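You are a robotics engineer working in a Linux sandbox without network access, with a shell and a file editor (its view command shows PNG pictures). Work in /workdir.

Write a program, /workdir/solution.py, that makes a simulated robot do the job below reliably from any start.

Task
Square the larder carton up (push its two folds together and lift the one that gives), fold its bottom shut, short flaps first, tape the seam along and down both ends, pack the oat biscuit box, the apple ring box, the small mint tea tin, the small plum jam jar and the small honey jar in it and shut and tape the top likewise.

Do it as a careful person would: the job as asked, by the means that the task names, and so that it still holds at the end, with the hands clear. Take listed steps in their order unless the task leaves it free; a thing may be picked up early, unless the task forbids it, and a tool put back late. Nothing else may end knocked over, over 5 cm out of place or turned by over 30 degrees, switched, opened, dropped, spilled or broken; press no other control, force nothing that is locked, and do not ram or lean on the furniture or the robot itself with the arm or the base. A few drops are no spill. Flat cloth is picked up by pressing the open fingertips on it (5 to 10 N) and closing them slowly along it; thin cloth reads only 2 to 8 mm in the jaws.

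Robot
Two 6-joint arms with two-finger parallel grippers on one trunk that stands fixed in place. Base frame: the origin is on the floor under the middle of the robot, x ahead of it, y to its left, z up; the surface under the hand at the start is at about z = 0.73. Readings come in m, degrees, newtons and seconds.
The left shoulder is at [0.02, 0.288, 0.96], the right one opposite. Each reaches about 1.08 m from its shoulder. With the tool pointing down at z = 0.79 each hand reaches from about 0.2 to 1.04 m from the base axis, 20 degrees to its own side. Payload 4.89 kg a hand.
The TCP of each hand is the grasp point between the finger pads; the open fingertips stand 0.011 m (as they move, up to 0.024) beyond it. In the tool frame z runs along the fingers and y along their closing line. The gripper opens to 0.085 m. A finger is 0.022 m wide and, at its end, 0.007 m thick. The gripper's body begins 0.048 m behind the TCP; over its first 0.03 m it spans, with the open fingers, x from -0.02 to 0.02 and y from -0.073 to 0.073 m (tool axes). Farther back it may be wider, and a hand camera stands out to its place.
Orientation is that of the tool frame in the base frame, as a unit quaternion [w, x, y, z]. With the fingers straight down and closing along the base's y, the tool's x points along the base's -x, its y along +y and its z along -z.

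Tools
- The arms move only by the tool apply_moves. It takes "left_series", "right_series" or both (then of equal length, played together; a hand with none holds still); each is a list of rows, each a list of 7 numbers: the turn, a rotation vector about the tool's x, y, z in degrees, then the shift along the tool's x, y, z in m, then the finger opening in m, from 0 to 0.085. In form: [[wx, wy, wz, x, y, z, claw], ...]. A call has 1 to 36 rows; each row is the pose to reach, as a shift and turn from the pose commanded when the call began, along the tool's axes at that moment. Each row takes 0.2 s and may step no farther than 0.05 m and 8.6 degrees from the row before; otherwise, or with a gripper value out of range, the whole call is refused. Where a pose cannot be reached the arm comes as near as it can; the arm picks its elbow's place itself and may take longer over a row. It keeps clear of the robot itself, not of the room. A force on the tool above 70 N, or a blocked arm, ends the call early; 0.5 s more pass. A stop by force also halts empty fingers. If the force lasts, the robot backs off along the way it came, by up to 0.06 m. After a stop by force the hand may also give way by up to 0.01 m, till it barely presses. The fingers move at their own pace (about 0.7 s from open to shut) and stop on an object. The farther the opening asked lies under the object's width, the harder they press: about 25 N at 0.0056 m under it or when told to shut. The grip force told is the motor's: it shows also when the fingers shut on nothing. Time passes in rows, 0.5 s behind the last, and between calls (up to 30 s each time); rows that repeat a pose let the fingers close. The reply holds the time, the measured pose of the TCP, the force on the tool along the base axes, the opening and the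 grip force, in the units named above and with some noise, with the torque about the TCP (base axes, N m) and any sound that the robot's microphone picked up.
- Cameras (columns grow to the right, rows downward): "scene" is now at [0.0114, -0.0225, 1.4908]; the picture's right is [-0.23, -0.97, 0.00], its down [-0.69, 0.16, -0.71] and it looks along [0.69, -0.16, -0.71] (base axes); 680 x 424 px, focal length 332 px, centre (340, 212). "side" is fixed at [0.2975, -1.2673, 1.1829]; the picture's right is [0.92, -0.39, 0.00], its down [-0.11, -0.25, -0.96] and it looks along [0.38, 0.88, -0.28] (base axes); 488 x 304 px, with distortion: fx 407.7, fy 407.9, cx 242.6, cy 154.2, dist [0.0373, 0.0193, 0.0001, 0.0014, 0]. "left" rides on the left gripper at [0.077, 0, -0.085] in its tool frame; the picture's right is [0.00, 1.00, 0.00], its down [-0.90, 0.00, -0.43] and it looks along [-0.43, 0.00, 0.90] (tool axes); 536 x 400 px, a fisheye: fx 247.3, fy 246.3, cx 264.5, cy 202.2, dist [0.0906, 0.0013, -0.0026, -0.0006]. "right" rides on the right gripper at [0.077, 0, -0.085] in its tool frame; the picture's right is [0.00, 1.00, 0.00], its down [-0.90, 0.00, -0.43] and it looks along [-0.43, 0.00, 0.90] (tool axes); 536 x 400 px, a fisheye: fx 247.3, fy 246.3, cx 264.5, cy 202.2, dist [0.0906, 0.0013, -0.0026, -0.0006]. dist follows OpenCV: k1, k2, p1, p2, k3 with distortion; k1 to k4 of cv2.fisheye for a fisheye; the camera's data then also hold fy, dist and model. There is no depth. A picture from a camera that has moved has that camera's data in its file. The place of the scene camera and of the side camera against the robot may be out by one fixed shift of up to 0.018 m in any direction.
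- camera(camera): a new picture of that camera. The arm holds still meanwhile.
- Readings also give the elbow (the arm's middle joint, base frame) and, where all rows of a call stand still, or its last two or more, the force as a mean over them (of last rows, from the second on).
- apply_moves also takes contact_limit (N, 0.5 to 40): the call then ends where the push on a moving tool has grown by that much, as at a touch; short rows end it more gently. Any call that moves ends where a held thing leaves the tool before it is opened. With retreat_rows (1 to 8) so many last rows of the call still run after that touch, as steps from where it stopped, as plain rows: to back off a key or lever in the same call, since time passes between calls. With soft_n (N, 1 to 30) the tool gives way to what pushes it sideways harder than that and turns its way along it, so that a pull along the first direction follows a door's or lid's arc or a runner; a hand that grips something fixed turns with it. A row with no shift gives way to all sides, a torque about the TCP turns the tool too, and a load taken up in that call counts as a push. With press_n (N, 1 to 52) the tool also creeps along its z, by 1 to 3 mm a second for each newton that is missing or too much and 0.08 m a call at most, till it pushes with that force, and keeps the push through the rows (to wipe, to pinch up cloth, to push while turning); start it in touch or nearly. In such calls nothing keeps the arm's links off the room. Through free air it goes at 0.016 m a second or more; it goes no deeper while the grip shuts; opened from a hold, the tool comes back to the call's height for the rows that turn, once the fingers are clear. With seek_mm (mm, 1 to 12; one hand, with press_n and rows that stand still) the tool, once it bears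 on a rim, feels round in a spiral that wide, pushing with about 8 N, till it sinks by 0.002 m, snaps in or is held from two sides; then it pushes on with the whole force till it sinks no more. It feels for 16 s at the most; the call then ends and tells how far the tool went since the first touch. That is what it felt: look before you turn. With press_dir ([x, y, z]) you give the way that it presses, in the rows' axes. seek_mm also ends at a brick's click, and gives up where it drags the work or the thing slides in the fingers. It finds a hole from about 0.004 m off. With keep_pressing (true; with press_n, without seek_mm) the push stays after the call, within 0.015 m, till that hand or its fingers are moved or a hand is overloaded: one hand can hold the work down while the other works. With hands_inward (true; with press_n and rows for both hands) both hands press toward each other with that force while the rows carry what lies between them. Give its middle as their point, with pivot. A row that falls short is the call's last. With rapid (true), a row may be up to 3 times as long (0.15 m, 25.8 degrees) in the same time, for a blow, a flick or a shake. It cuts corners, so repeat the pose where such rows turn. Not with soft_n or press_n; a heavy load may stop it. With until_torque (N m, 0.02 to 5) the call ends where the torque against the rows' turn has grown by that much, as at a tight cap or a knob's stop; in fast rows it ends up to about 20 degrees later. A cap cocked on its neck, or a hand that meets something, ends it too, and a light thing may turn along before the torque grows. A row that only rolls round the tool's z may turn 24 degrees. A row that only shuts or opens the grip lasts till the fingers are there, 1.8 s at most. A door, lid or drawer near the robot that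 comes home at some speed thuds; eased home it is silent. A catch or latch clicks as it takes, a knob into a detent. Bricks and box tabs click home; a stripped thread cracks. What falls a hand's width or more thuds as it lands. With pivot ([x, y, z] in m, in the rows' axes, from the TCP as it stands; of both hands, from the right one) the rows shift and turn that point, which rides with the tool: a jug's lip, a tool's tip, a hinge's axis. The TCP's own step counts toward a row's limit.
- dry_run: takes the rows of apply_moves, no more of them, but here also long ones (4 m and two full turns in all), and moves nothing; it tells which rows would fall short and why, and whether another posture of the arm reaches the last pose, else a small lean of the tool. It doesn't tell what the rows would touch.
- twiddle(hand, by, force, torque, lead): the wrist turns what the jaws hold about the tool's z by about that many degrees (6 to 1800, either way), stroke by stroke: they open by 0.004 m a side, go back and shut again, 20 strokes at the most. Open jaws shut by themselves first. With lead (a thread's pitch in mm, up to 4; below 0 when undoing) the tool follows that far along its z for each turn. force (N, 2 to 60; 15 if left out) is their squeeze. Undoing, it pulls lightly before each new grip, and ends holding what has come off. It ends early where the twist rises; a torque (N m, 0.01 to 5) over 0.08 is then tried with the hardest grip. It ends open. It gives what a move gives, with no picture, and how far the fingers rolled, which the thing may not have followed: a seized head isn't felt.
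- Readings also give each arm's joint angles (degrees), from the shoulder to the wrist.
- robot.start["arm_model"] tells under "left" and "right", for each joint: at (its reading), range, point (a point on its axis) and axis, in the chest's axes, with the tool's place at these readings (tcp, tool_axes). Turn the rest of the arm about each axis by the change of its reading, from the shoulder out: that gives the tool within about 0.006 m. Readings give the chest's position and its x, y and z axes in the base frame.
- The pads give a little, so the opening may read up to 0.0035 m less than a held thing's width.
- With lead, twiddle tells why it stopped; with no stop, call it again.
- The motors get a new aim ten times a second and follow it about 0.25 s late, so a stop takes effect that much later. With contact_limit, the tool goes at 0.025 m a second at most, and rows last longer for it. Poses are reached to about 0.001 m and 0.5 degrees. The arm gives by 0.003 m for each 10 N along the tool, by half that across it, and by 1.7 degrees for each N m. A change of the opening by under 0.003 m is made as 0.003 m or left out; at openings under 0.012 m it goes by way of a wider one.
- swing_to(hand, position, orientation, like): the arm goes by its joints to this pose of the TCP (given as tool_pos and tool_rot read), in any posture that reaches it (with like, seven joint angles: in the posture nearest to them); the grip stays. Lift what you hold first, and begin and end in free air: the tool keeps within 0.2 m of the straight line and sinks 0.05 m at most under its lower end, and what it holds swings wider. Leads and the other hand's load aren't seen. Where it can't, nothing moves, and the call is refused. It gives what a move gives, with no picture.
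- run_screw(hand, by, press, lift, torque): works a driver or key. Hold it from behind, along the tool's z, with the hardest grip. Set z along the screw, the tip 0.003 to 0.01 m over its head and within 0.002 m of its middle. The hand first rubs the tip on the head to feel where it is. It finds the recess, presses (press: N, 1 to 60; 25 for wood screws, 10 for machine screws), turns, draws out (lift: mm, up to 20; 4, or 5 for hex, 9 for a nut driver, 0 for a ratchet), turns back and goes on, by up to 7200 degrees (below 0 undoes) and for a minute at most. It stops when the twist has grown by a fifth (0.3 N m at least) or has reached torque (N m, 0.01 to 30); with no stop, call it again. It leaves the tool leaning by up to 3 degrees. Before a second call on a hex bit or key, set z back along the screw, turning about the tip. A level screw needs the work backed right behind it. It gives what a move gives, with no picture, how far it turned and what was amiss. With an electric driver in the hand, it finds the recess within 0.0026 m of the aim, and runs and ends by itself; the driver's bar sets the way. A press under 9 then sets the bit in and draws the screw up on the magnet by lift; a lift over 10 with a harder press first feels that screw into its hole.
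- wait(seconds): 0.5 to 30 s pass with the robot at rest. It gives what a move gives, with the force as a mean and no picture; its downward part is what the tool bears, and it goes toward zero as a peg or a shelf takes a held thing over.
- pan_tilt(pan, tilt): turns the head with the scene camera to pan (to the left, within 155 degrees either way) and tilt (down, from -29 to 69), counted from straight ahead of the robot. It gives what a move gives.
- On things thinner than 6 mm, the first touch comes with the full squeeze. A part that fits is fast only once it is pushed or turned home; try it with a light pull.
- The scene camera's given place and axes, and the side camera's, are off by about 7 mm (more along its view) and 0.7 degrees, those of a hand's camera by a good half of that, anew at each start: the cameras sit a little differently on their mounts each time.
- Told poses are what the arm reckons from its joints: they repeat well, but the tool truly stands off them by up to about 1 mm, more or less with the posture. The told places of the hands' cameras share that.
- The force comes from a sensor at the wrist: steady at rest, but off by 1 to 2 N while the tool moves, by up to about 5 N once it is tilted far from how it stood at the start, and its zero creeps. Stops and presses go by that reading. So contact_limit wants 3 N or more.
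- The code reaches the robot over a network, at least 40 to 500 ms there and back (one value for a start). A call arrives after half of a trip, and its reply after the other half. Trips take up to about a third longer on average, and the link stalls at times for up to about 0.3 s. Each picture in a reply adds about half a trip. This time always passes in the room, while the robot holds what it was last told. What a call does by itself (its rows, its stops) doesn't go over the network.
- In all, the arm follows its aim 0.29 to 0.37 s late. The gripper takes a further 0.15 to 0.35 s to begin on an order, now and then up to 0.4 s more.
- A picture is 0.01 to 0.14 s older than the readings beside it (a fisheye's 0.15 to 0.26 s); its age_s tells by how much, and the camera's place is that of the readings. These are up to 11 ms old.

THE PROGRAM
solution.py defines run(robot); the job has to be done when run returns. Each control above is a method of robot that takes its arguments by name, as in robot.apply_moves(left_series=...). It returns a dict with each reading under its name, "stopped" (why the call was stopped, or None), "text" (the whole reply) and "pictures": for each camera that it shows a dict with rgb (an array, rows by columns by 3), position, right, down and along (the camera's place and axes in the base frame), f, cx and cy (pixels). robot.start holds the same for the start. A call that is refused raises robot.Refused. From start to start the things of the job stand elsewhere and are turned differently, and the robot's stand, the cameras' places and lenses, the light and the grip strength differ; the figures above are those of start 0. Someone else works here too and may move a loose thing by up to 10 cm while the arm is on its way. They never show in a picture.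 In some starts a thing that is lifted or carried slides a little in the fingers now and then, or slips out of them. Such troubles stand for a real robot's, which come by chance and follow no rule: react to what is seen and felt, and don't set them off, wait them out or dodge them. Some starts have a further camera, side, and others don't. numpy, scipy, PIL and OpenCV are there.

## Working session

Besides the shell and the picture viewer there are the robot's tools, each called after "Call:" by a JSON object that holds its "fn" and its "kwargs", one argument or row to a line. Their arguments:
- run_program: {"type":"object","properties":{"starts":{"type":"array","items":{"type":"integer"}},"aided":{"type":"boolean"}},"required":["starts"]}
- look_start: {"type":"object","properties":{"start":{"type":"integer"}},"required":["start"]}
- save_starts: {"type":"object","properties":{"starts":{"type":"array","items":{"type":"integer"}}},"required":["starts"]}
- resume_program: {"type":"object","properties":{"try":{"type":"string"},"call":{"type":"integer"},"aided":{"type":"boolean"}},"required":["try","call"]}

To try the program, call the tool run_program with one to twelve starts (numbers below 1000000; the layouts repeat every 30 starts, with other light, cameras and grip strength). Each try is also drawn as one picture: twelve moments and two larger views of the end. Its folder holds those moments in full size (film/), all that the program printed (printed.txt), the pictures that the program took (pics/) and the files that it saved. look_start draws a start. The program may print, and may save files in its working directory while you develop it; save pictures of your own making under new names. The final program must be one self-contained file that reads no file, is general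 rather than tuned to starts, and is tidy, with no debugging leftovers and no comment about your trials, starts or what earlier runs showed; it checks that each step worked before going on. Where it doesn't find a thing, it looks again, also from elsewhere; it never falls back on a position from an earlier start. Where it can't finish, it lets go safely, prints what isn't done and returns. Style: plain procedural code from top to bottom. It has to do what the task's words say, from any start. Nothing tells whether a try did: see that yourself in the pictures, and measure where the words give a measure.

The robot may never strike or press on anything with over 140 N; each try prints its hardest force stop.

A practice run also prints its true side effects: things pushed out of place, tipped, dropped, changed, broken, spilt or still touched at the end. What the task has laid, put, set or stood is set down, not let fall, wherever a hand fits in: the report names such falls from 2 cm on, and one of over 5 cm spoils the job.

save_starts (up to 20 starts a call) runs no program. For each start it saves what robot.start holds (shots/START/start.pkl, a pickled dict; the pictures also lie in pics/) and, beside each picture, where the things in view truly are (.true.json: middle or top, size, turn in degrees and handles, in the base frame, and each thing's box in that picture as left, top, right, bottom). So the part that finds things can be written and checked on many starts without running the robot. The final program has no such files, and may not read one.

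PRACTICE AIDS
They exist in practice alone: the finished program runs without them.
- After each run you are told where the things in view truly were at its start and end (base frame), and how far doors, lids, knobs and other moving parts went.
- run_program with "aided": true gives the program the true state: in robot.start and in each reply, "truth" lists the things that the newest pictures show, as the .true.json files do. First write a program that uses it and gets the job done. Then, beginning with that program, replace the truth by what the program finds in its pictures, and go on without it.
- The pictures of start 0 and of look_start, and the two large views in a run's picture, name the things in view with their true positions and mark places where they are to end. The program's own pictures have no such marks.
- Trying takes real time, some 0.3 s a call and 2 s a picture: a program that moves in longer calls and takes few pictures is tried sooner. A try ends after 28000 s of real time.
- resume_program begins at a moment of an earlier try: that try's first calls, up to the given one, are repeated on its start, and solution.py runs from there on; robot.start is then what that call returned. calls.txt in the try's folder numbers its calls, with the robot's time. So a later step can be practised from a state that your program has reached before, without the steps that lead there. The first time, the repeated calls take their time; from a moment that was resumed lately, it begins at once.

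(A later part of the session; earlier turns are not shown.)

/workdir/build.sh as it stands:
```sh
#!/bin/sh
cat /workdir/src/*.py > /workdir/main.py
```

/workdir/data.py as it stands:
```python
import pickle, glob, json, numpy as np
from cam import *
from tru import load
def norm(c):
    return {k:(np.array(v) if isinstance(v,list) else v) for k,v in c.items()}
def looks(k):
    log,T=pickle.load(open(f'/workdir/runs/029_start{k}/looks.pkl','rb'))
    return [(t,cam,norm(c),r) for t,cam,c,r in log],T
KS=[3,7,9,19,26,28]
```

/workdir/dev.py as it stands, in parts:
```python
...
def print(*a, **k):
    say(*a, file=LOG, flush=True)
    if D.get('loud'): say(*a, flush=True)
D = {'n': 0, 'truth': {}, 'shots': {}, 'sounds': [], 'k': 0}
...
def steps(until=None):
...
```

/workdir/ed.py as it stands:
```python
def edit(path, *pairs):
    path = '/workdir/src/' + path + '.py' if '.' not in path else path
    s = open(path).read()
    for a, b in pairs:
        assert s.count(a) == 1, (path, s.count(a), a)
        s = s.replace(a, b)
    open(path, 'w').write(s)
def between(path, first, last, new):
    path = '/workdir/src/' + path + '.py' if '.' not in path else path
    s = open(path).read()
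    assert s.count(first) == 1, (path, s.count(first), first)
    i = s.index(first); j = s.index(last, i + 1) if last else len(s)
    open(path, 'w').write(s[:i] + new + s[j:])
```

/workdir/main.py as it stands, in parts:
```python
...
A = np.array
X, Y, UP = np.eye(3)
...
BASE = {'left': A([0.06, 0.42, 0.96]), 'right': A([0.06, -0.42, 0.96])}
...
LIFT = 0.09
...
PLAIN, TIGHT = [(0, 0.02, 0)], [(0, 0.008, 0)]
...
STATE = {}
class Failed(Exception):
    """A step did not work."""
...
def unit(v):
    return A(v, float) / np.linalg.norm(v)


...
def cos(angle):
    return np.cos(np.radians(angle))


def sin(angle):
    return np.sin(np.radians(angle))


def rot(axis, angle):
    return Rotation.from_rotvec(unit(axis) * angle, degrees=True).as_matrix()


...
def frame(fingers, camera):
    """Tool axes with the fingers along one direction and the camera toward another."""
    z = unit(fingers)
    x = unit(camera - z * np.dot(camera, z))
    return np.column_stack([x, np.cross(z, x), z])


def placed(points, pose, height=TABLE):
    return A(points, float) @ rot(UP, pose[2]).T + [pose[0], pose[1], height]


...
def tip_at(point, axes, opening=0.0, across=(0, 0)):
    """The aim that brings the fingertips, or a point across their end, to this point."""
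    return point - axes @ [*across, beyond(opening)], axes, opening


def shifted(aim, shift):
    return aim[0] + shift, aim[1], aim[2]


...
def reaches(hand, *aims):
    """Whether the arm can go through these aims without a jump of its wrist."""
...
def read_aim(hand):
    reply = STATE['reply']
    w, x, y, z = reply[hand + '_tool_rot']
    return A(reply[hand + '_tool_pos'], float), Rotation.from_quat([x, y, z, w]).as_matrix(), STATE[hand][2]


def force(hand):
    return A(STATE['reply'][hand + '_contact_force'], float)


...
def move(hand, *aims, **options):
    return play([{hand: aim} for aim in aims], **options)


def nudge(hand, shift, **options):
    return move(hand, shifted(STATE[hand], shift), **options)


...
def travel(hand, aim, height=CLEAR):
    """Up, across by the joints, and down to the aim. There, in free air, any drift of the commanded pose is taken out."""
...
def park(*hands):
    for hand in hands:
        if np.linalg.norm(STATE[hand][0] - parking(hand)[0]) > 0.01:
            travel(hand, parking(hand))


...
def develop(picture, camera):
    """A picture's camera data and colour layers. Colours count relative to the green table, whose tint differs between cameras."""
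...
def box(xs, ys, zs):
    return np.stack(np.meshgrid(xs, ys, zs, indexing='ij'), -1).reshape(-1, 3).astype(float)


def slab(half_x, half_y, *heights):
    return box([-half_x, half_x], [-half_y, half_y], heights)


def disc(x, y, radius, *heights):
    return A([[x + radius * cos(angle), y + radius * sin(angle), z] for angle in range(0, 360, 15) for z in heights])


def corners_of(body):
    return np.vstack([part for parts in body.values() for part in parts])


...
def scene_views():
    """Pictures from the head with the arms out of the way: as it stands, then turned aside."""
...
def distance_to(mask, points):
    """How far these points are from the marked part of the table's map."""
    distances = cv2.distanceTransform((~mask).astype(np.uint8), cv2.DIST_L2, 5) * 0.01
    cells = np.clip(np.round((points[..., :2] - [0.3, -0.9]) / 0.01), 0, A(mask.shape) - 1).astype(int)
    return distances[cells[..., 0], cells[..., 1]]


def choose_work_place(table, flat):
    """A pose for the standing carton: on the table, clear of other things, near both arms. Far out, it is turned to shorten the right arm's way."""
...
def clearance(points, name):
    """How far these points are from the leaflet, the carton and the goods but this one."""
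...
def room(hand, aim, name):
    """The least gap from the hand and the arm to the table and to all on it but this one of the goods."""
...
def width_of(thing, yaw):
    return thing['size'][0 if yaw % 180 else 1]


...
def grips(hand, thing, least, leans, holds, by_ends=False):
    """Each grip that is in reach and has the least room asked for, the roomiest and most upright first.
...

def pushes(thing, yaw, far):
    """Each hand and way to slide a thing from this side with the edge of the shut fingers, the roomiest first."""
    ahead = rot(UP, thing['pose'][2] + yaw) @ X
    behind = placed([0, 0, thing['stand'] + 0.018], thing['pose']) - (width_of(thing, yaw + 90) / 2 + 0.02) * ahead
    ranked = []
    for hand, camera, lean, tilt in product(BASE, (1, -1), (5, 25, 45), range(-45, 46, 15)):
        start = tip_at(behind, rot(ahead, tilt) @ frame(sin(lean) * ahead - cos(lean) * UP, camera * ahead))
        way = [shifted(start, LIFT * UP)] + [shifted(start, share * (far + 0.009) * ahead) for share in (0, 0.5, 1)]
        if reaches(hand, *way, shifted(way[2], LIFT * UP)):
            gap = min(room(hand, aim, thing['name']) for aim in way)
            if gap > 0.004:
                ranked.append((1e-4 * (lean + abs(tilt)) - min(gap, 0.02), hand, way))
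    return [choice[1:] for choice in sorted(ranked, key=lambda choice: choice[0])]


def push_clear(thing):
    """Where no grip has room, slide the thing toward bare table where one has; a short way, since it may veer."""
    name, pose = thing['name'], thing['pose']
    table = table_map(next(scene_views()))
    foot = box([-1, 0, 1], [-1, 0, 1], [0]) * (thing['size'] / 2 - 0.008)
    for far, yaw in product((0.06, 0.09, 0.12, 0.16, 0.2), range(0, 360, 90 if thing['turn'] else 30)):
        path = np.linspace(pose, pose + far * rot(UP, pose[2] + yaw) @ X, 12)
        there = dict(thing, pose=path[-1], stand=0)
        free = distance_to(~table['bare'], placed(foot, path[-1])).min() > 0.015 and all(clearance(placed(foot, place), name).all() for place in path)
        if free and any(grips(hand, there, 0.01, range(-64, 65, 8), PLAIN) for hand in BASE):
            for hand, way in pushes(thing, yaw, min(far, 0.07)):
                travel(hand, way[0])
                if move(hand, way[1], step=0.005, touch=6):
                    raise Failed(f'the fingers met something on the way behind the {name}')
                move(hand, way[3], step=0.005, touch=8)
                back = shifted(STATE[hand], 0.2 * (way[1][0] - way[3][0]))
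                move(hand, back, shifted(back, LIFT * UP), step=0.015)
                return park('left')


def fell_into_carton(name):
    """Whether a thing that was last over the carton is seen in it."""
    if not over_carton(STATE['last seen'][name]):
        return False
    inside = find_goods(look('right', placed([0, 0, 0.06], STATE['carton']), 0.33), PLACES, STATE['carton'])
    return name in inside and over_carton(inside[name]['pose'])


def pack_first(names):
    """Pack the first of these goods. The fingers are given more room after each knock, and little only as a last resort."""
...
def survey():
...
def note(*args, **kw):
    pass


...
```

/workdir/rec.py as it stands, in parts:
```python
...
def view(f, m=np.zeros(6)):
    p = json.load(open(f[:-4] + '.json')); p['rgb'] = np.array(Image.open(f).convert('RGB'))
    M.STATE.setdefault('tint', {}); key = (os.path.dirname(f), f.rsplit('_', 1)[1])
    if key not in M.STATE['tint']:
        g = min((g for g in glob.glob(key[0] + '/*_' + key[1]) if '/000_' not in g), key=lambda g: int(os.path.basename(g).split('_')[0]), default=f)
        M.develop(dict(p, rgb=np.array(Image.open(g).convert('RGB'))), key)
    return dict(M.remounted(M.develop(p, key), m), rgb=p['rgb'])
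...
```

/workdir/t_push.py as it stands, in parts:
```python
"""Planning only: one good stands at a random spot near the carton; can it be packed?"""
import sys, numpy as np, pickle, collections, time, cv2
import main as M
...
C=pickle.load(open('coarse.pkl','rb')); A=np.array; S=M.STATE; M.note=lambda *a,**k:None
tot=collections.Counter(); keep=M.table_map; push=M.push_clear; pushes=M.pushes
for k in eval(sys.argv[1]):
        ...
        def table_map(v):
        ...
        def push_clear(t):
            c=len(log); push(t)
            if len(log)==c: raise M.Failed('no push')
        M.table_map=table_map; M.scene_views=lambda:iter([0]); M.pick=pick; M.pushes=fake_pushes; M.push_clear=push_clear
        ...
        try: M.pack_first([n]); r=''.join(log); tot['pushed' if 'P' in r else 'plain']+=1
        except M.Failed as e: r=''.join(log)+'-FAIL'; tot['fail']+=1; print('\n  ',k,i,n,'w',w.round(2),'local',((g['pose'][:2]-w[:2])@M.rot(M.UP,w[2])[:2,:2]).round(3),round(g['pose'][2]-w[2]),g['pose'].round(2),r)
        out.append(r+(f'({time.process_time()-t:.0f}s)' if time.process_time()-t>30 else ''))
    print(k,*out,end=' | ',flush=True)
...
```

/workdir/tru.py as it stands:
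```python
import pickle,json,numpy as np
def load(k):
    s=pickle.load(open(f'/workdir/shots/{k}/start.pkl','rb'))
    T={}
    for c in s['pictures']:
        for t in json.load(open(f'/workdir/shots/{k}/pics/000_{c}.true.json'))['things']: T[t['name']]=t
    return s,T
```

```bash
cd /workdir && python - <<'E'
s=open('t_push.py').read()
s=s.replace("            c=len(log); push(t)\n","            c=len(log); CASES.append((k,i,copy.deepcopy(dict(S)),table_map(0),t)); push(t)\n").replace("import sys,","import copy, sys,").replace("tot=collections.Counter();","CASES=[]; tot=collections.Counter();")
s=s.replace("print('\\n  ',k,i,n,'w'","0 and print('\\n  ',k,i,n,'w'")
s+="pickle.dump(CASES,open(sys.argv[2],'wb'))\n"
open('t_push.py','w').write(s)
E
export OMP_NUM_THREADS=1; time ( (timeout 560 python t_push.py "range(0,30,2)" /tmp/c0.pkl > /tmp/p0.txt 2>&1 &) ; timeout 560 python t_push.py "range(1,30,2)" /tmp/c1.pkl > /tmp/p1.txt 2>&1; sleep 20 ); tail -n1 /tmp/p0.txt /tmp/p1.txt
cat > t_push2.py <<'E'
import pickle, sys, collections, main as M
from main import *
def drags(thing, yaw, far):
    ahead = rot(UP, thing['pose'][2] + yaw) @ X
    top = placed([0, 0, thing['stand'] + thing['size'][2]], thing['pose']) - 0.2 * width_of(thing, yaw + 90) * ahead
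    for hand, lean, az, cam in product(BASE, (0, 20, 35, 50), range(0, 360, 30), (1, -1)):
        d = rot(UP, az) @ X
        start = tip_at(top, frame(sin(lean) * d - cos(lean) * UP, cam * d), 0)
        way = [shifted(start, 0.05 * UP), start, shifted(start, far * ahead)]
        if reaches(hand, *way) and min(room(hand, a, thing['name']) for a in way) > 0.004:
            return hand, lean
tot=collections.Counter()
for k,i,S,table,thing in pickle.load(open(sys.argv[1],'rb')):
    STATE.clear(); STATE.update(S); name,pose=thing['name'],thing['pose']
    foot = box([-1, 0, 1], [-1, 0, 1], [0]) * (thing['size'] / 2 - 0.008); st=0; dr=None
    for far, yaw in product((0.06, 0.09, 0.12, 0.16, 0.2), range(0, 360, 30)):
        path = np.linspace(pose, pose + far * rot(UP, pose[2] + yaw) @ X, 12); there = dict(thing, pose=path[-1], stand=0)
        if not all(clearance(placed(foot, place), name).all() for place in path): continue
        st=max(st,1)
        if distance_to(~table['bare'], placed(foot, path[-1])).min() <= 0.015: continue
        st=max(st,2)
        if not any(grips(hand, there, 0.01, range(-64, 65, 8), PLAIN) for hand in BASE): continue
        st=max(st,3)
        dr=drags(thing,yaw,min(far,.07))
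        if dr: dr=(*dr,far,yaw); break
    tot[st,bool(dr)]+=1; print(k,i,name[:4],st,dr,end=' | ')
print('\n',dict(tot))
E
(python t_push2.py /tmp/c0.pkl > /tmp/q0.txt 2>&1 &); python t_push2.py /tmp/c1.pkl; sleep 5; cat /tmp/q0.txt
```

```text
==> /tmp/p0.txt <==
 {'plain': 123, 'fail': 27}

==> /tmp/p1.txt <==
 {'plain': 121, 'fail': 27, 'pushed': 2}
1 5 oat  3 None | 3 0 oat  2 None | 3 1 appl 3 ('left', 50, 0.2, 180) | 3 5 oat  3 ('left', 20, 0.12, 150) | 3 6 appl 1 None | 3 7 mint 3 None | 7 0 oat  2 None | 7 1 appl 2 None | 7 3 plum 3 None | 7 6 appl 2 None | 7 9 hone 3 None | 9 0 oat  3 ('left', 20, 0.06, 90) | 9 1 appl 3 ('left', 50, 0.16, 120) | 11 5 oat  1 None | 11 6 appl 1 None | 15 1 appl 3 ('left', 50, 0.09, 90) | 17 1 appl 2 None | 17 4 hone 3 None | 19 1 appl 3 ('left', 20, 0.12, 180) | 21 7 mint 3 None | 23 6 appl 3 ('left', 50, 0.12, 60) | 25 0 oat  3 ('right', 20, 0.12, 60) | 25 1 appl 3 ('left', 35, 0.12, 60) | 25 7 mint 3 None | 27 0 oat  1 None | 27 5 oat  1 None | 27 6 appl 1 None | 29 0 oat  2 None | 29 1 appl 3 ('left', 35, 0.12, 150) | 
 {(3, False): 7, (2, False): 6, (3, True): 10, (1, False): 6}
2 2 mint 3 None | 2 5 oat  2 None | 2 6 appl 2 None | 4 1 appl 1 None | 6 0 oat  1 None | 6 1 appl 2 None | 8 1 appl 3 ('left', 35, 0.06, 90) | 8 5 oat  3 ('left', 35, 0.12, 90) | 8 6 appl 3 ('right', 20, 0.16, 180) | 10 1 appl 3 ('left', 50, 0.06, 60) | 10 6 appl 3 ('left', 35, 0.12, 150) | 18 6 appl 1 None | 20 6 appl 3 None | 20 7 mint 3 None | 22 0 oat  1 None | 22 1 appl 2 None | 22 2 mint 2 None | 22 5 oat  2 None | 22 6 appl 2 None | 22 7 mint 2 None | 26 0 oat  2 None | 26 1 appl 2 None | 26 3 plum 2 None | 26 5 oat  2 None | 26 7 mint 2 None | 26 8 plum 2 None | 26 9 hone 3 None | 
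 {(3, False): 4, (2, False): 14, (1, False): 4, (3, True): 5}
real	2m55.908s
user	2m34.430s
sys	0m0.271s
```

```bash
cd /workdir && cat > t_shift.py <<'E'
"""Planning only: the thing about to be gripped is shifted by up to 10 cm; can it still be packed?"""
import copy, sys, numpy as np, pickle, collections, time, cv2
import main as M
from tru import load
from data import norm
C=pickle.load(open('coarse.pkl','rb')); A=np.array; S=M.STATE; M.note=lambda *a,**k:None
tot=collections.Counter(); keep=M.table_map; CASES=[]
def foot(t): return M.placed(M.slab(*t['size'][:2]/2,0) if t['turn'] else M.disc(0,0,.026,0),t['pose'])[:,:2].astype(np.float32)
def clash(a,b): return cv2.intersectConvexConvex(cv2.convexHull(foot(a)*1000),cv2.convexHull(foot(b)*1000))[0]>0
for k in eval(sys.argv[1]):
    s,T=load(k); S['tint']={}; t0=keep(M.develop(norm(s['pictures']['scene']),'scene')); w=M.choose_work_place(t0,C[k][0])
    P=[x for m,x in T.items() if any(m.endswith(n) for n in M.PLACES) and 'goal' not in m]; R=M.rot(M.UP,P[0]['yaw']); L=A([x['centre'] for x in P])@R; bs=np.ptp(L,axis=0)+0.1; bp=[*(R@(L.min(0)+L.max(0))/2)[:2],P[0]['yaw']]
    G={}
    for way in M.UPRIGHT:
        x=next(x for m,x in T.items() if m.endswith(way['name']) and 'goal' not in m); G[way['name']]=dict(way,pose=A([*x['centre'][:2],x['yaw']]),stand=0.01)
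    S.clear(); S.update({'carton':w,'goods':dict(G),'table':t0,'knocks':[],'last seen':{},'right':(np.zeros(3),)*3,'left':(np.zeros(3),)*3})
    def table_map(v):
        t=dict(t0); eye=A(s['pictures']['scene']['position'])
        def cover(P,grow=0):
            q=eye+(P-eye)*((M.TABLE-eye[2])/(P[:,2]-eye[2]))[:,None]; im=np.zeros(t0['top'].shape,np.uint8)
            cv2.fillConvexPoly(im,cv2.convexHull(np.round((q[:,:2]-[.3,-.9])*1600)[:,::-1].astype(np.int32)),1,8,4)
            return cv2.dilate(im,np.ones((2*grow+1,)*2))>0
        b=(t0['bare']|cover(M.placed(M.corners_of(M.FLAT_CARTON),C[k][0]),2)&t0['top'])&~t0['leaflet']&~cover(M.placed(M.slab(.113,.078,0,.18),w))
        for o in S['goods'].values(): b&=~cover(M.placed(M.slab(*o['size'][:2]/2,0,o['size'][2]),o['pose']))
        t['bare']=b; return t
    moments=[]
    def pick(h,t,gr): moments.append((t['name'],dict(S['goods']))); S['goods'].pop(t['name'])
    def stuck(t): CASES.append((k,len(CASES),copy.deepcopy(dict(S)),table_map(0),t)); raise M.Failed('stuck')
    M.table_map=table_map; M.scene_views=lambda:iter([0]); M.pick=pick; M.push_clear=stuck
    M.set_down=M.put_in_carton=M.park=lambda *a,**k:None; M.look_at_goods=lambda ns:S['goods'][ns[0]]
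    for n in M.PLACES: M.pack_first([n])
    out=[]
    for j,(n,goods) in enumerate(list(moments)):
        rng=np.random.default_rng(k*100+j); kind='board' if goods[n]['stand'] else 'table'; r=''
        for _ in range(2 if kind=='board' else 6):
            for _ in range(300):
                g=dict(goods[n],pose=goods[n]['pose']+rng.uniform(.04,.1)*M.rot(M.UP,rng.uniform(0,360))@M.X)
                f=M.placed(M.box([-1,0,1],[-1,0,1],[0])*g['size']/2,g['pose']); S['goods']=dict(goods)
                on=np.all(np.abs((f-[*bp[:2],0])@R)[:,:2]<bs[:2]/2,1)
                if M.clearance(f,n).min()>0 and M.distance_to(t0['top'],f).max()==0 and not any(clash(g,o) for m,o in goods.items() if m!=n) and (on.sum()>5 if kind=='board' else not on.any()): break
            else: continue
            S['goods'][n]=g
            try: M.pack_first([next(m for m in M.PLACES if m in goods)]); r+='.'; tot[kind,'ok']+=1
            except M.Failed: r+='X'; tot[kind,'stuck']+=1
        out.append(n[0]+kind[0]+r)
    print(k,*out,end=' | ',flush=True)
print('\n',dict(tot)); pickle.dump(CASES,open(sys.argv[2],'wb'))
E
export OMP_NUM_THREADS=1; time ( (timeout 560 python t_shift.py "range(0,30,2)" /tmp/c0.pkl > /tmp/p0.txt 2>&1 &) ; timeout 560 python t_shift.py "range(1,30,2)" /tmp/c1.pkl > /tmp/p1.txt 2>&1; sleep 10 ); cat /tmp/p0.txt /tmp/p1.txt
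```

```text
0 obX. abX. at...... mb.. pb.. hb.. | 2 ob.. ab.. mb.. pb.. hb.. | 4 ob.. ab.. mb.. pb.. hb.. ht...... | 6 ob.. ot...... ab.. at...... mb.. mt...... pb.. pt...... hb.. ht...... | 8 ob.. ot...... ab.. mb.. pb.. pt...... hb.. ht...... | 10 ob.. ot...... ab.. at...... mb.. pb.. hb.. ht...... | 12 ob.. ab.. mb.. pb.. hb.. | 14 ob.. ab.. mb.. mt...... pb.. hb.. | 16 ob.. ab.. at..X... mb.. pb.. hb.. | 18 ob.. ab.. mb.. pb.. hb.. | 20 ob.. ot...... ab.. mb.. mt...... pb.. pt...... hb.. ht...... | 22 ob.. ot...... ab.. at...... mb.. pb.. hb.. | 24 ob.. ab.. mb.. pb.. hb.. | 26 ob.. ab.. mb.. mt...... pb.. pt...... hb.. ht...... | 28 ob.. ab.. mb.. pb.. hb.. | 
 {('board', 'stuck'): 2, ('board', 'ok'): 148, ('table', 'ok'): 143, ('table', 'stuck'): 1}
1 ob.. ab.. at.....X mb.. mt...... pb.. pt...... hb.. | 3 ob.. ot...... ab.. at...... mb.. mt...... pb.. pt...... hb.. ht...... | 5 ob.. ab.. mb.. mt...... pb.. pt...... hb.. ht...... | 7 ob.. ab.. mb.. pb.. hb.. | 9 ob.. ot...... ab.. mb.. pb.. pt...... hb.. ht...... | 11 ob.. ab.. mb.. pb.. hb.. | 13 ob.. ab.. mb.. pb.. hb.. | 15 ob.. ab.. mb.. pb.. hb.. | 17 ob.. ot...... ab.. mb.. mt...... pb.. hb.. ht...... | 19 ob.. ot...... ab.. at...... mb.. pb.. hb.. | 21 ob.. ot...... ab.. at...... mb.. mt...... pb.. pt...... hb.. ht...... | 23 ob.. ot...... ab.. at...... mb.. mt...... pb.. hb.. | 25 ob.. ab.. at...... mb.. pb.. hb.. | 27 ob.. ot...... ab.. at...... mb.. pb.. hb.. | 29 ob.. ab.. mb.. mt...... pb.. hb.. | 
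 {('board', 'ok'): 150, ('table', 'ok'): 185, ('table', 'stuck'): 1}
real	2m18.113s
user	2m5.251s
sys	0m0.246s
```

```bash
cd /workdir && export OMP_NUM_THREADS=1 && python - <<'E'
import pickle, rec, main as M
from main import *
M.note=lambda *a,**k:None
S=pickle.load(open('/tmp/s181b.pkl','rb')); STATE.update(S)
v=rec.view('runs/088_start181/pics/281_scene.png'); v=dict(v,position=A(v['position'])+S['scene shift'])
t=table_map(v)
c=pickle.load(open('/tmp/c0.pkl','rb'))+pickle.load(open('/tmp/c1.pkl','rb'))+[(181,0,S,t,S['goods']['apple ring box'])]
pickle.dump(c,open('/tmp/c2.pkl','wb'))
for k,i,S,tb,th in c: print(k,th['name'],th['pose'].round(3),th['stand'],S['carton'].round(2),{n[:3]:g['pose'].round(2).tolist() for n,g in S['goods'].items()})
E
python t_push2.py /tmp/c2.pkl; grep -n "def snap" -A14 src/b_sight.py
```

```text
57:def snap(camera):
58-    view = remounted(develop(STATE['robot'].camera(camera=camera)['pictures'][camera], camera), STATE['mount'][camera])
59-    return dict(view, eye=view['eye'] + STATE['scene shift']) if camera == 'scene' else view
60-
61-
62-def look(hand, target, height, swivel=35):
63-    """Bring a hand's camera over a point, as nearly as the arm reaches, and take a picture."""
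64-    out = level(target - BASE[hand])
65-
66-    def aim(pull):
67-        eye = target + UP * height - out * pull
68-        axes = frame(target - eye, rot(UP, -swivel * np.sign(BASE[hand][1])) @ out) @ rot(Y, 10)
69-        return eye - axes @ CAMERA_IN_TOOL, axes, OPEN
70-    travel(hand, first_in_reach(hand, map(aim, np.arange(0, 0.5, 0.02)), lambda a: [a]))
71-    return snap(hand)Traceback (most recent call last):
  File "<stdin>", line 5, in <module>
KeyError: 'position'
Traceback (most recent call last):
  File "/workdir/t_push2.py", line 13, in <module>
    for k,i,S,table,thing in pickle.load(open(sys.argv[1],'rb')):
                                         ~~~~^^^^^^^^^^^^^^^^^^
FileNotFoundError: [Errno 2] No such file or directory: '/tmp/c2.pkl'
```

```bash
cd /workdir && export OMP_NUM_THREADS=1 && python - <<'E'
import pickle, rec, main as M
from main import *
M.note=lambda *a,**k:None
S=pickle.load(open('/tmp/s181b.pkl','rb')); STATE.update(S)
v=rec.view('runs/088_start181/pics/281_scene.png'); v=dict(v,eye=v['eye']+S['scene shift'])
t=table_map(v)
c=pickle.load(open('/tmp/c0.pkl','rb'))+pickle.load(open('/tmp/c1.pkl','rb'))+[(181,0,S,t,S['goods']['apple ring box'])]
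pickle.dump(c,open('/tmp/c2.pkl','wb'))
for k,i,S,tb,th in c: print(k,th['name'],th['pose'].round(3),th['stand'],S['carton'].round(2),{n[:3]:g['pose'].round(2).tolist() for n,g in S['goods'].items()})
E
python t_push2.py /tmp/c2.pkl
```

```text
0 oat biscuit box [ 8.68e-01  2.00e-02 -9.50e+01] 0.01 [  0.73  -0.27 -45.  ] {'oat': [0.87, 0.02, -95.0], 'app': [0.92, 0.03, -95.0], 'plu': [0.74, 0.11, -95.0], 'hon': [0.74, 0.02, -95.0], 'min': [0.66, 0.16, -5.0]}
0 apple ring box [ 9.64e-01  1.50e-02 -9.50e+01] 0.01 [  0.73  -0.27 -45.  ] {'app': [0.96, 0.01, -95.0], 'min': [0.84, 0.12, -95.0], 'plu': [0.74, 0.11, -95.0], 'hon': [0.74, 0.02, -95.0]}
16 apple ring box [  0.843  -0.116 -16.   ] 0 [  0.75  -0.22 -45.  ] {'min': [0.71, 0.17, -16.0], 'plu': [0.7, 0.08, -16.0], 'hon': [0.79, 0.06, -16.0], 'app': [0.84, -0.12, -16.0]}
1 apple ring box [ 8.49e-01 -5.50e-02 -1.84e+02] 0 [  0.82  -0.21 -45.  ] {'min': [0.92, 0.28, -139.0], 'plu': [0.85, 0.33, -139.0], 'hon': [0.77, 0.27, -139.0], 'app': [0.85, -0.05, -184.0]}
181 apple ring box [ 0.915 -0.051 -3.221] 0.0 [  0.84  -0.19 -45.72] {'app': [0.92, -0.05, -3.22]}
0 0 oat  3 ('left', 0, 0.12, 330) | 0 1 appl 3 ('left', 20, 0.12, 330) | 16 2 appl 3 ('left', 35, 0.09, 60) | 1 0 appl 3 ('left', 20, 0.06, 270) | 181 0 appl 3 ('left', 35, 0.06, 90) | 
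 {(3, True): 5}
```

```bash
cd /workdir && python - <<'E'
s=open('src/f_pack.py').read()
a=s.index('def pushes('); b=s.index('def fell_into_carton(')
s=s[:a]+'''def fingertip_on(thing, shift):
    """The hand and its aim, as upright as has room, to rest the shut fingertips on a thing and draw it by this shift; or None."""
    top = placed([0, 0, thing['stand'] + thing['size'][2]], thing['pose']) - 0.01 * unit(shift)
    for lean, hand, heading, camera in product((5, 20, 35, 50), BASE, range(0, 360, 30), (1, -1)):
        out = rot(UP, heading) @ X
        aim = tip_at(top, frame(sin(lean) * out - cos(lean) * UP, camera * out), 0, (-0.011 * camera, 0))
        way = [shifted(aim, LIFT * UP), aim, shifted(aim, shift), shifted(aim, shift + LIFT * UP)]
        if reaches(hand, *way) and all(room(hand, passed, thing['name']) > 0.005 for passed in way):
            return hand, aim
    return None


def draw_along(hand, aim, shift):
    """Feel for the top of a thing at this aim and draw it over the table under a light press."""
    travel(hand, shifted(aim, LIFT * UP))
    move(hand, shifted(aim, 0.015 * UP), step=0.015, hold=2)
    if not nudge(hand, -0.03 * UP, step=0.002, touch=4):
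        raise Failed('no top is felt under the fingertips')
    axes = STATE[hand][1]
    note('top felt', STATE[hand][0] - aim[0], force(hand))
    rows = [[0, 0, 0, *(share * shift @ axes).tolist(), 0] for share in np.clip(np.linspace(-0.2, 1.1, 24), 0, 1)]
    STATE['reply'] = STATE['robot'].apply_moves(**{hand + '_series': rows}, press_n=5, press_dir=(-UP @ axes).tolist())
    STATE[hand] = read_aim(hand)
    note('drawn', STATE[hand][0] - aim[0], force(hand), STATE['reply']['text'])
    nudge(hand, LIFT * UP, step=0.015)
    park('left')


def draw_clear(thing):
    """Where no grip has room, draw a thing a short way toward bare table where one has."""
    name, pose = thing['name'], thing['pose']
    table = table_map(next(scene_views()))
    foot = box([-1, 0, 1], [-1, 0, 1], [0]) * (thing['size'] / 2 - 0.008)
    for far, yaw in product((0.07, 0.1, 0.14, 0.2), range(0, 360, 30)):
        ahead = rot(UP, pose[2] + yaw) @ X
        path = np.linspace(pose, pose + far * ahead, 12)
        free = distance_to(~table['bare'], placed(foot, path[-1])).min() > 0.015 and all(clearance(placed(foot, place), name).all() for place in path)
        if free and any(grips(hand, dict(thing, pose=path[-1], stand=0), 0.01, range(-64, 65, 8), PLAIN) for hand in BASE):
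            way = fingertip_on(thing, 0.07 * ahead)
            if way:
                STATE['last seen'][name] = pose + 0.07 * ahead
                return draw_along(*way, 0.07 * ahead)


'''+s[b:]
s=s.replace('            push_clear(thing)\n','            draw_clear(thing)\n')
open('src/f_pack.py','w').write(s)
E
./build.sh; cat dev.py; export OMP_NUM_THREADS=1; cat > t_push3.py <<'E'
import pickle, sys, time, main as M
from main import *
for k,i,S,table,thing in pickle.load(open(sys.argv[1],'rb')):
    STATE.clear(); STATE.update(S); STATE.setdefault('last seen',{}); M.table_map=lambda v:table; M.scene_views=lambda:iter([0])
    M.draw_along=lambda h,a,s:print(h,a[0].round(3),a[1][:,2].round(2),s.round(3),end=' ')
    t=time.time(); M.draw_clear(thing); print(k,f'{time.time()-t:.0f}s')
E
python t_push3.py /tmp/c2.pkl
```

```text
import sys, os, pickle, time, traceback, glob, re
sys.path.insert(0, '/workdir')
import numpy as np, cv2
from PIL import Image
import main as M
from main import STATE, A
np.set_printoptions(suppress=True, precision=4, linewidth=200)
LOG = open('log.txt', 'w')
say = print
def print(*a, **k):
    say(*a, file=LOG, flush=True)
    if D.get('loud'): say(*a, flush=True)
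D = {'n': 0, 'truth': {}, 'shots': {}, 'sounds': [], 'k': 0}

class Proxy:
    def __init__(self, robot):
        self.robot, self.start, self.Refused = robot, robot.start, robot.Refused
    def __getattr__(self, name):
        def call(**kw):
            r = getattr(self.robot, name)(**kw)
            if name != 'dry_run': D['n'] += 1
            D['t'] = r.get('time_s', D.get('t'))
            m = re.search(r'heard[^:]*: ?([^\n]*)', r.get('text', ''))
            if m: D['sounds'].append(m.group(1)[:60])
            if name == 'apply_moves' and re.search('short|reach|limit|itself', r['text']) and not r.get('stopped'): print(f"  #{D['n']} TEXT", r['text'][:300].replace('\n', ' '))
            if r.get('stopped') and 'as much as' not in r['stopped']: print(f"  #{D['n']} STOP", r['stopped'][:200])
            if name == 'camera' and r.get('truth'):
                t = r['truth']; D['truth'] = {x['name']: x for x in (t['things'] if isinstance(t, dict) else t)}
                for n, x in D['truth'].items():
                    if 'now' in x or 'goal' in n or 'inside' in n or 'centre' not in x: continue
                    was = D.setdefault('was', {}).get(n); D['was'][n] = x['centre']
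                    if was and np.linalg.norm(np.subtract(was, x['centre'])) > 0.006: print(f"     moved {n[-12:]} by {fmt(np.subtract(x['centre'], was))} to {x['centre']} {x.get('yaw')} {x.get('tilt')}")
            return r
        return call

def fmt(v):
    if isinstance(v, (float, np.floating)): return f'{v:.4g}' if abs(v) < 1 else f'{v:.1f}'
    if isinstance(v, np.ndarray): return '[' + ' '.join(fmt(float(np.round(x, 4))) for x in v.ravel()) + ']'
    if isinstance(v, (list, tuple)): return '(' + ' '.join(map(fmt, v)) + ')'
    if isinstance(v, dict): return '{' + ', '.join(f'{k[:5]}:{fmt(x)}' for k, x in v.items()) + '}'
    return str(v)

def hinges():
    T = D['truth']
    return ' '.join(f"{''.join(w[0] for w in n.split()[2:])}={t['now']:.0f}" for n, t in sorted(T.items()) if 'now' in t) + ' ' + \
        ' '.join(f"{t['centre']} {t['yaw']} {t['tilt']}" for n, t in T.items() if n == 'larder carton')

def overlay(view, body, pose):
    im = view['rgb'].copy()
    for parts in body.values():
        c, r = M.pixels(view, sum(M.outline(view, [M.placed(p, pose) for p in parts], 0.5, 100)) / 2)
        for a, b in zip(c, r): cv2.circle(im, (int(round(a)), int(round(b))), 0, (255, 0, 255), -1)
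    return im

def shoot(*cams):
    for c in cams:
        if c in STATE['robot'].start.get('pictures', {}) or c != 'side':
            try: STATE['robot'].camera(camera=c)
            except Exception as e: print('no', c)
            if D['truth'] and c == 'scene': print('     truth', hinges())

def note(tag, *vals, view=None, body=None, pose=None, image=None):
    snd = (' heard: ' + ' | '.join(D['sounds'])) if D['sounds'] else ''
    D['sounds'] = []
    if tag == 'arrived' and np.linalg.norm(vals[1]) < 2.5 and np.linalg.norm(vals[2]) < 0.6: D['sounds'] = [snd[8:]] if snd else []; return
    print(f"  #{D['n']} {D.get('t', 0):.0f}s {tag}:", *map(fmt, vals), snd, flush=True)
    if view is not None:
        if pose is None: pose = next(v for v in vals if isinstance(v, np.ndarray))
        image = overlay(view, body, pose)
        if D['truth'] and tag in ('carton',): print('     truth', hinges())
        for name in ['tape gun'] * (tag == 'gun') + [v for v in vals if isinstance(v, str)]:
            for n, t in D['truth'].items():
                if name in n and 'goal' not in n: print('     truth', n, t.get('centre'), t.get('yaw'))
    if image is not None:
        Image.fromarray(image).save(f"o_{D['n']:03d}_{tag.replace(' ', '_')}.png")
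    shoot(*D['shots'].get(tag, ()))

def checkpoint(tag, **kw):
    pickle.dump(({k: v for k, v in STATE.items() if k not in ('robot', 'reply')}, D['n'], D['k'], kw), open(f"state_{D['n']}.pkl", 'wb'))
    print(f"== {tag} (call {D['n']}, {D.get('t', 0):.0f}s, cpu {time.process_time():.0f})", flush=True)

develop = M.develop
M.develop = lambda p, c: dict(develop(p, c), rgb=p['rgb'])
M.note, M.checkpoint = note, checkpoint

def start(robot, resume=None, shots={}, loud=False):
    D['loud'] = loud
    M.begin(Proxy(robot)) if not resume else None
    D['shots'] = shots
    if resume:
        run, n = resume
        state, D['n'], D['k'], kw = pickle.load(open(glob.glob(f'/workdir/runs/{run}*/state_{n}.pkl')[0], 'rb'))
        STATE.update({'heard': '', 'put down': {}, 'tabs': set(), 'push': 43, 'shoves': [], 'knocks': [], 'tint': {}, 'goods': {}, 'gun offset': np.zeros(3), **state}, robot=Proxy(robot), reply=robot.start)
        return kw

def steps(until=None):
    while D['k'] < len(M.STEPS):
        name, step = M.STEPS[D['k']]
        checkpoint(name)
        if name == until: return
        for _ in range(4):
            if attempt(step, name): break
            M.back_off()
        else:
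            say('GAVE UP', name); return
        D['k'] += 1
    checkpoint('end'); say('DONE', D.get('t'))

def attempt(step, name=''):
    try:
        step()
        return True
    except Exception as e:
        at = ' '.join(f'{f.name}:{f.lineno}' for f in traceback.extract_tb(e.__traceback__)[1:])
        print(f"FAILED at #{D['n']} {name}: {e!r} @{at}")
        if not D.get('loud'): say(f"#{D['n']} {name}: {str(e)[:90]}")
        for c in ('scene', 'left', 'right'):
            Image.fromarray(STATE['robot'].camera(camera=c)['pictures'][c]['rgb']).save(f"o_{D['n']:03d}_fail_{c}.png")
        print('     truth', hinges())
M.print = print

def where(tag, *hands):
    for h in hands or ('left', 'right'):
        p, R, _ = M.read_aim(h); r = STATE['reply']
        print(f"  #{D['n']} {tag} {h} p={fmt(p)} err={fmt((p - STATE[h][0]) * 1000)} rot={fmt(M.turn_between(STATE[h][1], R))} F={fmt(M.force(h))} w={r[h + '_width']} q={np.round(r[h + '_joint angles']).astype(int)}")

def trace(*cams):
    play = M.play
    def traced(way, **kw):
        out = play(way, **kw)
        where('', *way[0]); shoot(*cams)
        return out
    M.play = traced

def dry(hand, *aims):
    p, R, _ = STATE[hand]
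    rows = [[*M.turn_between(R, a[1]).tolist(), *(R.T @ (a[0] - p)).tolist(), float(a[2])] for a in aims]
    r = STATE['robot'].dry_run(**{hand + '_series': rows})
    return r.get('text', r) if isinstance(r, dict) else r
0 0s
left [0.965 0.023 0.816] [ 0.57  0.   -0.82] [-0.04  -0.057  0.   ] 0 0s
left [ 0.84  -0.121  0.806] [-0.   -0.57 -0.82] [0.019 0.067 0.   ] 16 0s
left [ 0.843 -0.065  0.806] [-0.   -0.34 -0.94] [0.039 0.058 0.   ] 1 0s
left [ 0.904 -0.049  0.804] [ 0.38 -0.66 -0.64] [0.038 0.059 0.   ] 181 0s
```

```bash
cd /workdir && export OMP_NUM_THREADS=1 && python - <<'E'
from ed import edit
edit('f_pack',("product((0.07, 0.1, 0.14, 0.2), range(0, 360, 30))","product(np.linspace(0.07, 0.19, 6), range(0, 360, 30))"))
E
./build.sh; python t_push3.py /tmp/c2.pkl
cat > exp_from.py <<'E'
"""Go on from a moment of a try of the final program."""
import sys
sys.path.insert(0, '/workdir')
import dev, rec, main as M
from main import *
RUN, STEP, UNTIL = '088_start181', 'pack the apple ring box', 'pack the mint tea tin'
EXTRA = {'carton': A([0.839, -0.19, -45.7])}

def run(robot):
    S = rec.survey('/workdir/runs/' + RUN)
    dev.start(robot, shots={'top felt': ('scene', 'left'), 'drawn': ('scene', 'left')})
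    STATE.update({**S, **EXTRA})
    STATE['last seen']['apple ring box'] = A([0.86, 0.02, 0])
    dev.D['k'] = [n for n, _ in M.STEPS].index(STEP)
    dev.steps(UNTIL)
E
cp exp_from.py solution.py
```

```text
left [0.874 0.026 0.808] [-0.   -0.34 -0.94] [-0.04  -0.057  0.   ] 0 0s
left [0.965 0.023 0.816] [ 0.57  0.   -0.82] [-0.04  -0.057  0.   ] 0 0s
left [ 0.84  -0.121  0.806] [-0.   -0.57 -0.82] [0.019 0.067 0.   ] 16 0s
left [ 0.843 -0.065  0.806] [-0.   -0.34 -0.94] [0.039 0.058 0.   ] 1 0s
left [ 0.904 -0.049  0.804] [ 0.38 -0.66 -0.64] [0.038 0.059 0.   ] 181 0s
```

Call:
{"fn": "resume_program", "kwargs": {
  "try": "088_start181",
  "call": 225
}}

```text
start 181: the program ran to its end; ended at 1059 s after 52 calls; force stops 0; side effects: none; picture: runs/089_start181/film.png
truly, at the start (base frame, m): larder carton middle [0.833, -0.198, 0.732], turned -103.0 degrees; oat biscuit box middle [0.837, 0.207, 0.761], turned -139.0 degrees; larder carton inside top [0.789, -0.188, 0.808], turned -103.0 degrees; apple ring box middle [0.913, 0.154, 0.765], turned -139.0 degrees; small mint tea tin middle [0.916, 0.276, 0.774], turned -139.0 degrees; small plum jam jar middle [0.846, 0.334, 0.771], turned -139.0 degrees; small honey jar middle [0.774, 0.271, 0.771], turned -139.0 degrees; larder carton back bottom flap middle [0.712, -0.324, 0.741], turned to 0.0 degrees (shut 90.0, open 0.0); larder carton right bottom flap middle [0.708, -0.359, 0.734], turned to -0.0 degrees (shut 90.0, open 0.0); larder carton back wall middle [0.799, -0.344, 0.741], turned to 178.0 degrees (shut 90.0, open 0.0); larder carton right wall middle [0.791, -0.379, 0.734], turned to 2.0 degrees (shut 90.0, open 0.0); larder carton front bottom flap middle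 [0.746, -0.178, 0.732], turned to 0.0 degrees (shut 90.0, open 0.0); larder carton left bottom flap middle [0.758, -0.145, 0.738], turned to 0.0 degrees (shut 90.0, open 0.0); larder carton back top flap middle [0.885, -0.364, 0.741], turned to 0.0 degrees (shut 90.0, open 0.0); larder carton left wall middle [0.841, -0.164, 0.738], turned to 2.0 degrees (shut 90.0, open 0.0); larder carton right top flap middle [0.874, -0.398, 0.734], turned to -0.0 degrees (shut 90.0, open 0.0)
truly, at the end (base frame, m): larder carton middle [0.894, -0.134, 0.782], turned -46.0 degrees; oat biscuit box middle [0.786, -0.172, 0.758], turned -46.0 degrees; larder carton inside top [0.839, -0.188, 0.738], turned -46.0 degrees; apple ring box middle [0.857, -0.248, 0.762], turned 134.0 degrees; small mint tea tin middle [0.916, 0.276, 0.774], turned -139.0 degrees; small plum jam jar middle [0.846, 0.334, 0.771], turned -139.0 degrees; small honey jar middle [0.774, 0.271, 0.771], turned -139.0 degrees; larder carton right top flap middle [0.918, -0.269, 0.867], turned to -0.0 degrees (shut 90.0, open 0.0); larder carton back top flap middle [0.785, -0.243, 0.871], turned to -0.2 degrees (shut 90.0, open 0.0); larder carton front top flap middle [0.893, -0.135, 0.871], turned to 1.2 degrees (shut 90.0, open 0.0); larder carton left top flap middle [0.761, -0.109, 0.867], turned to 0.0 degrees (shut 90.0, open 0.0); larder carton right wall middle [0.917, -0.269, 0.782], turned to 88.9 degrees (shut 90.0, open 0.0); larder carton back wall middle [0.785, -0.243, 0.782], turned to 91.1 degrees (shut 90.0, open 0.0); larder carton right bottom flap middle [0.89, -0.242, 0.736], turned to 89.8 degrees (shut 90.0, open 0.0); larder carton back bottom flap middle [0.813, -0.217, 0.732],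 turned to 90.1 degrees (shut 90.0, open 0.0); larder carton left wall middle [0.761, -0.109, 0.782], turned to 88.9 degrees (shut 90.0, open 0.0)
truly, parts that move: larder carton back bottom flap turns from 90 (shut) to 0 (open) degrees: 0 at the start, -7.9 to 90.3 on the way, 90.1 at the end; larder carton right bottom flap turns from 90 (shut) to 0 (open) degrees: -0 at the start, -0 to 117.1 on the way, 89.8 at the end; larder carton back wall turns from 90 (shut) to 0 (open) degrees: 178 at the start, 45 to 178 on the way, 91.1 at the end; larder carton right wall turns from 90 (shut) to 0 (open) degrees: 2 at the start, 2 to 135 on the way, 88.9 at the end; larder carton front bottom flap turns from 90 (shut) to 0 (open) degrees: 0 at the start, -1.5 to 90.3 on the way, 90.2 at the end; larder carton left bottom flap turns from 90 (shut) to 0 (open) degrees: 0 at the start, 0 to 117.5 on the way, 89.8 at the end; larder carton back top flap turns from 90 (shut) to 0 (open) degrees: 0 at the start, -7.9 to 1.4 on the way, -0.2 at the end; larder carton left wall turns from 90 (shut) to 0 (open) degrees: 2 at the start, 2 to 135 on the way, 88.9 at the end
```

```bash
cd /workdir && cp runs/088_start181/solution.py solution.py; d=$(ls -d runs/089*); echo $d; cut -c1-420 $d/log.txt | tail -n 50; ls $d/pics | grep png | tr '\n' ' '
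```

```text
runs/089_start181
  #0 0s calibration: [0.8334 -0.1982 -103.2] [3.2 0.4369 11.9] [0.0331 0.4025 0.1547] (0.8756 0.7815 0.7245) (0.4946 0.4481 0.4359) 
  #0 0s survey: [0.9066 -0.5417 -3.2] [0.84 -0.19 -46.0] [0.86 0.31 0.73] 
== pack the apple ring box (call 0, 0s, cpu 11)
  #1 856s arrived: right [0.4593 -1.4 -1.6] [-0.6553 -0.0031 -0.0752] 
  #3 858s carton: [0.8398 -0.1891 -46.0] 0.8659 
  #5 862s goods: {apple:([0.9144 -0.0505 -3.1] 0 0.05 0.9704), honey:([0.6653 0.1131 0] 0 0.062 0.6132)} 
  #7 882s goods: {apple:([0.9154 -0.0505 -3.3] 0 0.05 0.9779)} 
  #14 920s top felt: [-0.0006 -0.0008 0.0005] [2.2 -0.8 1.5] 
  #17 926s drawn: [0.0377 0.0581 0.0001] [1.1 -2.8 4.8] time_s: 925.6
left_tool_pos: [0.9421, 0.0087, 0.8036]
left_tool_rot: [0.211, 0.784, -0.454, 0.366]
left_contact_force: [1.1, -2.8, 4.8]
left_wrist_torque: [0.02, 0.31, -0.16]
left_width: 0.0
left_grip_force: 32.2
left_joint angles: [8.3, 70.6, 0.0, 50.4, 157.4, 53.0, 140.7]
left_elbow: [0.456, 0.3552, 1.1011]
right_tool_pos: [0.3596, -0.5024, 1.1038]
right_tool_rot: [0.002, 0.002, 1.0, -0.001]
right_contact_force: [0.3, -1.2, -0.1]
right_wrist_torque: [0.15, 0.03, 0.01]
right_width: 0.0852
right_grip_force: 0.0
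right_joint angles: [-41.0, -30.0, 0.0, 117.5, 87.7, 90.0, -40.8]
right_elbow: [-0.096, -0.2749, 1.328]
left joints allow a turn about the tool's z of: [310.0, -30.0]
chest position: [-0.0001, -0.0001, 0.9599]
chest axes: [[1.0, 0.0, 0.0002], [0.0, 1.0, 0.0001], [-0.0002, -0.0001, 1.0]]
head pan, tilt: [0.0, 41.2] 
  #23 941s goods: {apple:([0.9521 0.0081 3.7] 0 0.05 0.9772), honey:([0.7771 0.2706 0] 0.01 0.062 0.7041)} 
  #26 973s arrived: left [0.401 0.1767 -2.5] [0.302 -0.3156 0.1056] 
  #28 975s close look: apple ring box [0.9485 0.0076 4.1] [-0.0036 -0.0005 0.4105] 0.9494 0 (180 24 0 0.02 0) 
  #31 981s grip: 0.0444 20.3 [-0.2 -0.7 0.1] 
  #39 1008s goods: {apple:([0.8202 0.0208 -41.5] 0 0.05 0.9763)} 
  #41 1030s close look: apple ring box [0.8205 0.0217 -41.8] [0.0003 0.001 -0.3848] 0.966 0 (180 12 0 0.02 0) 
  #44 1036s grip: 0.0444 16.7 [-0.3 -0.8 0.1] 
  #49 1053s set: apple ring box True [-0.0021 -0.0017 0.0004] [-0.2 -1.0 -0.8] 
== pack the mint tea tin (call 52, 1059s, cpu 89)
276_right.png 278_right.png 280_right.png 283_scene.png 284_scene.png 285_scene.png 289_scene.png 290_left.png 292_scene.png 293_left.png 297_right.png 299_scene.png 302_left.png 313_right.png 316_right.png 
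```

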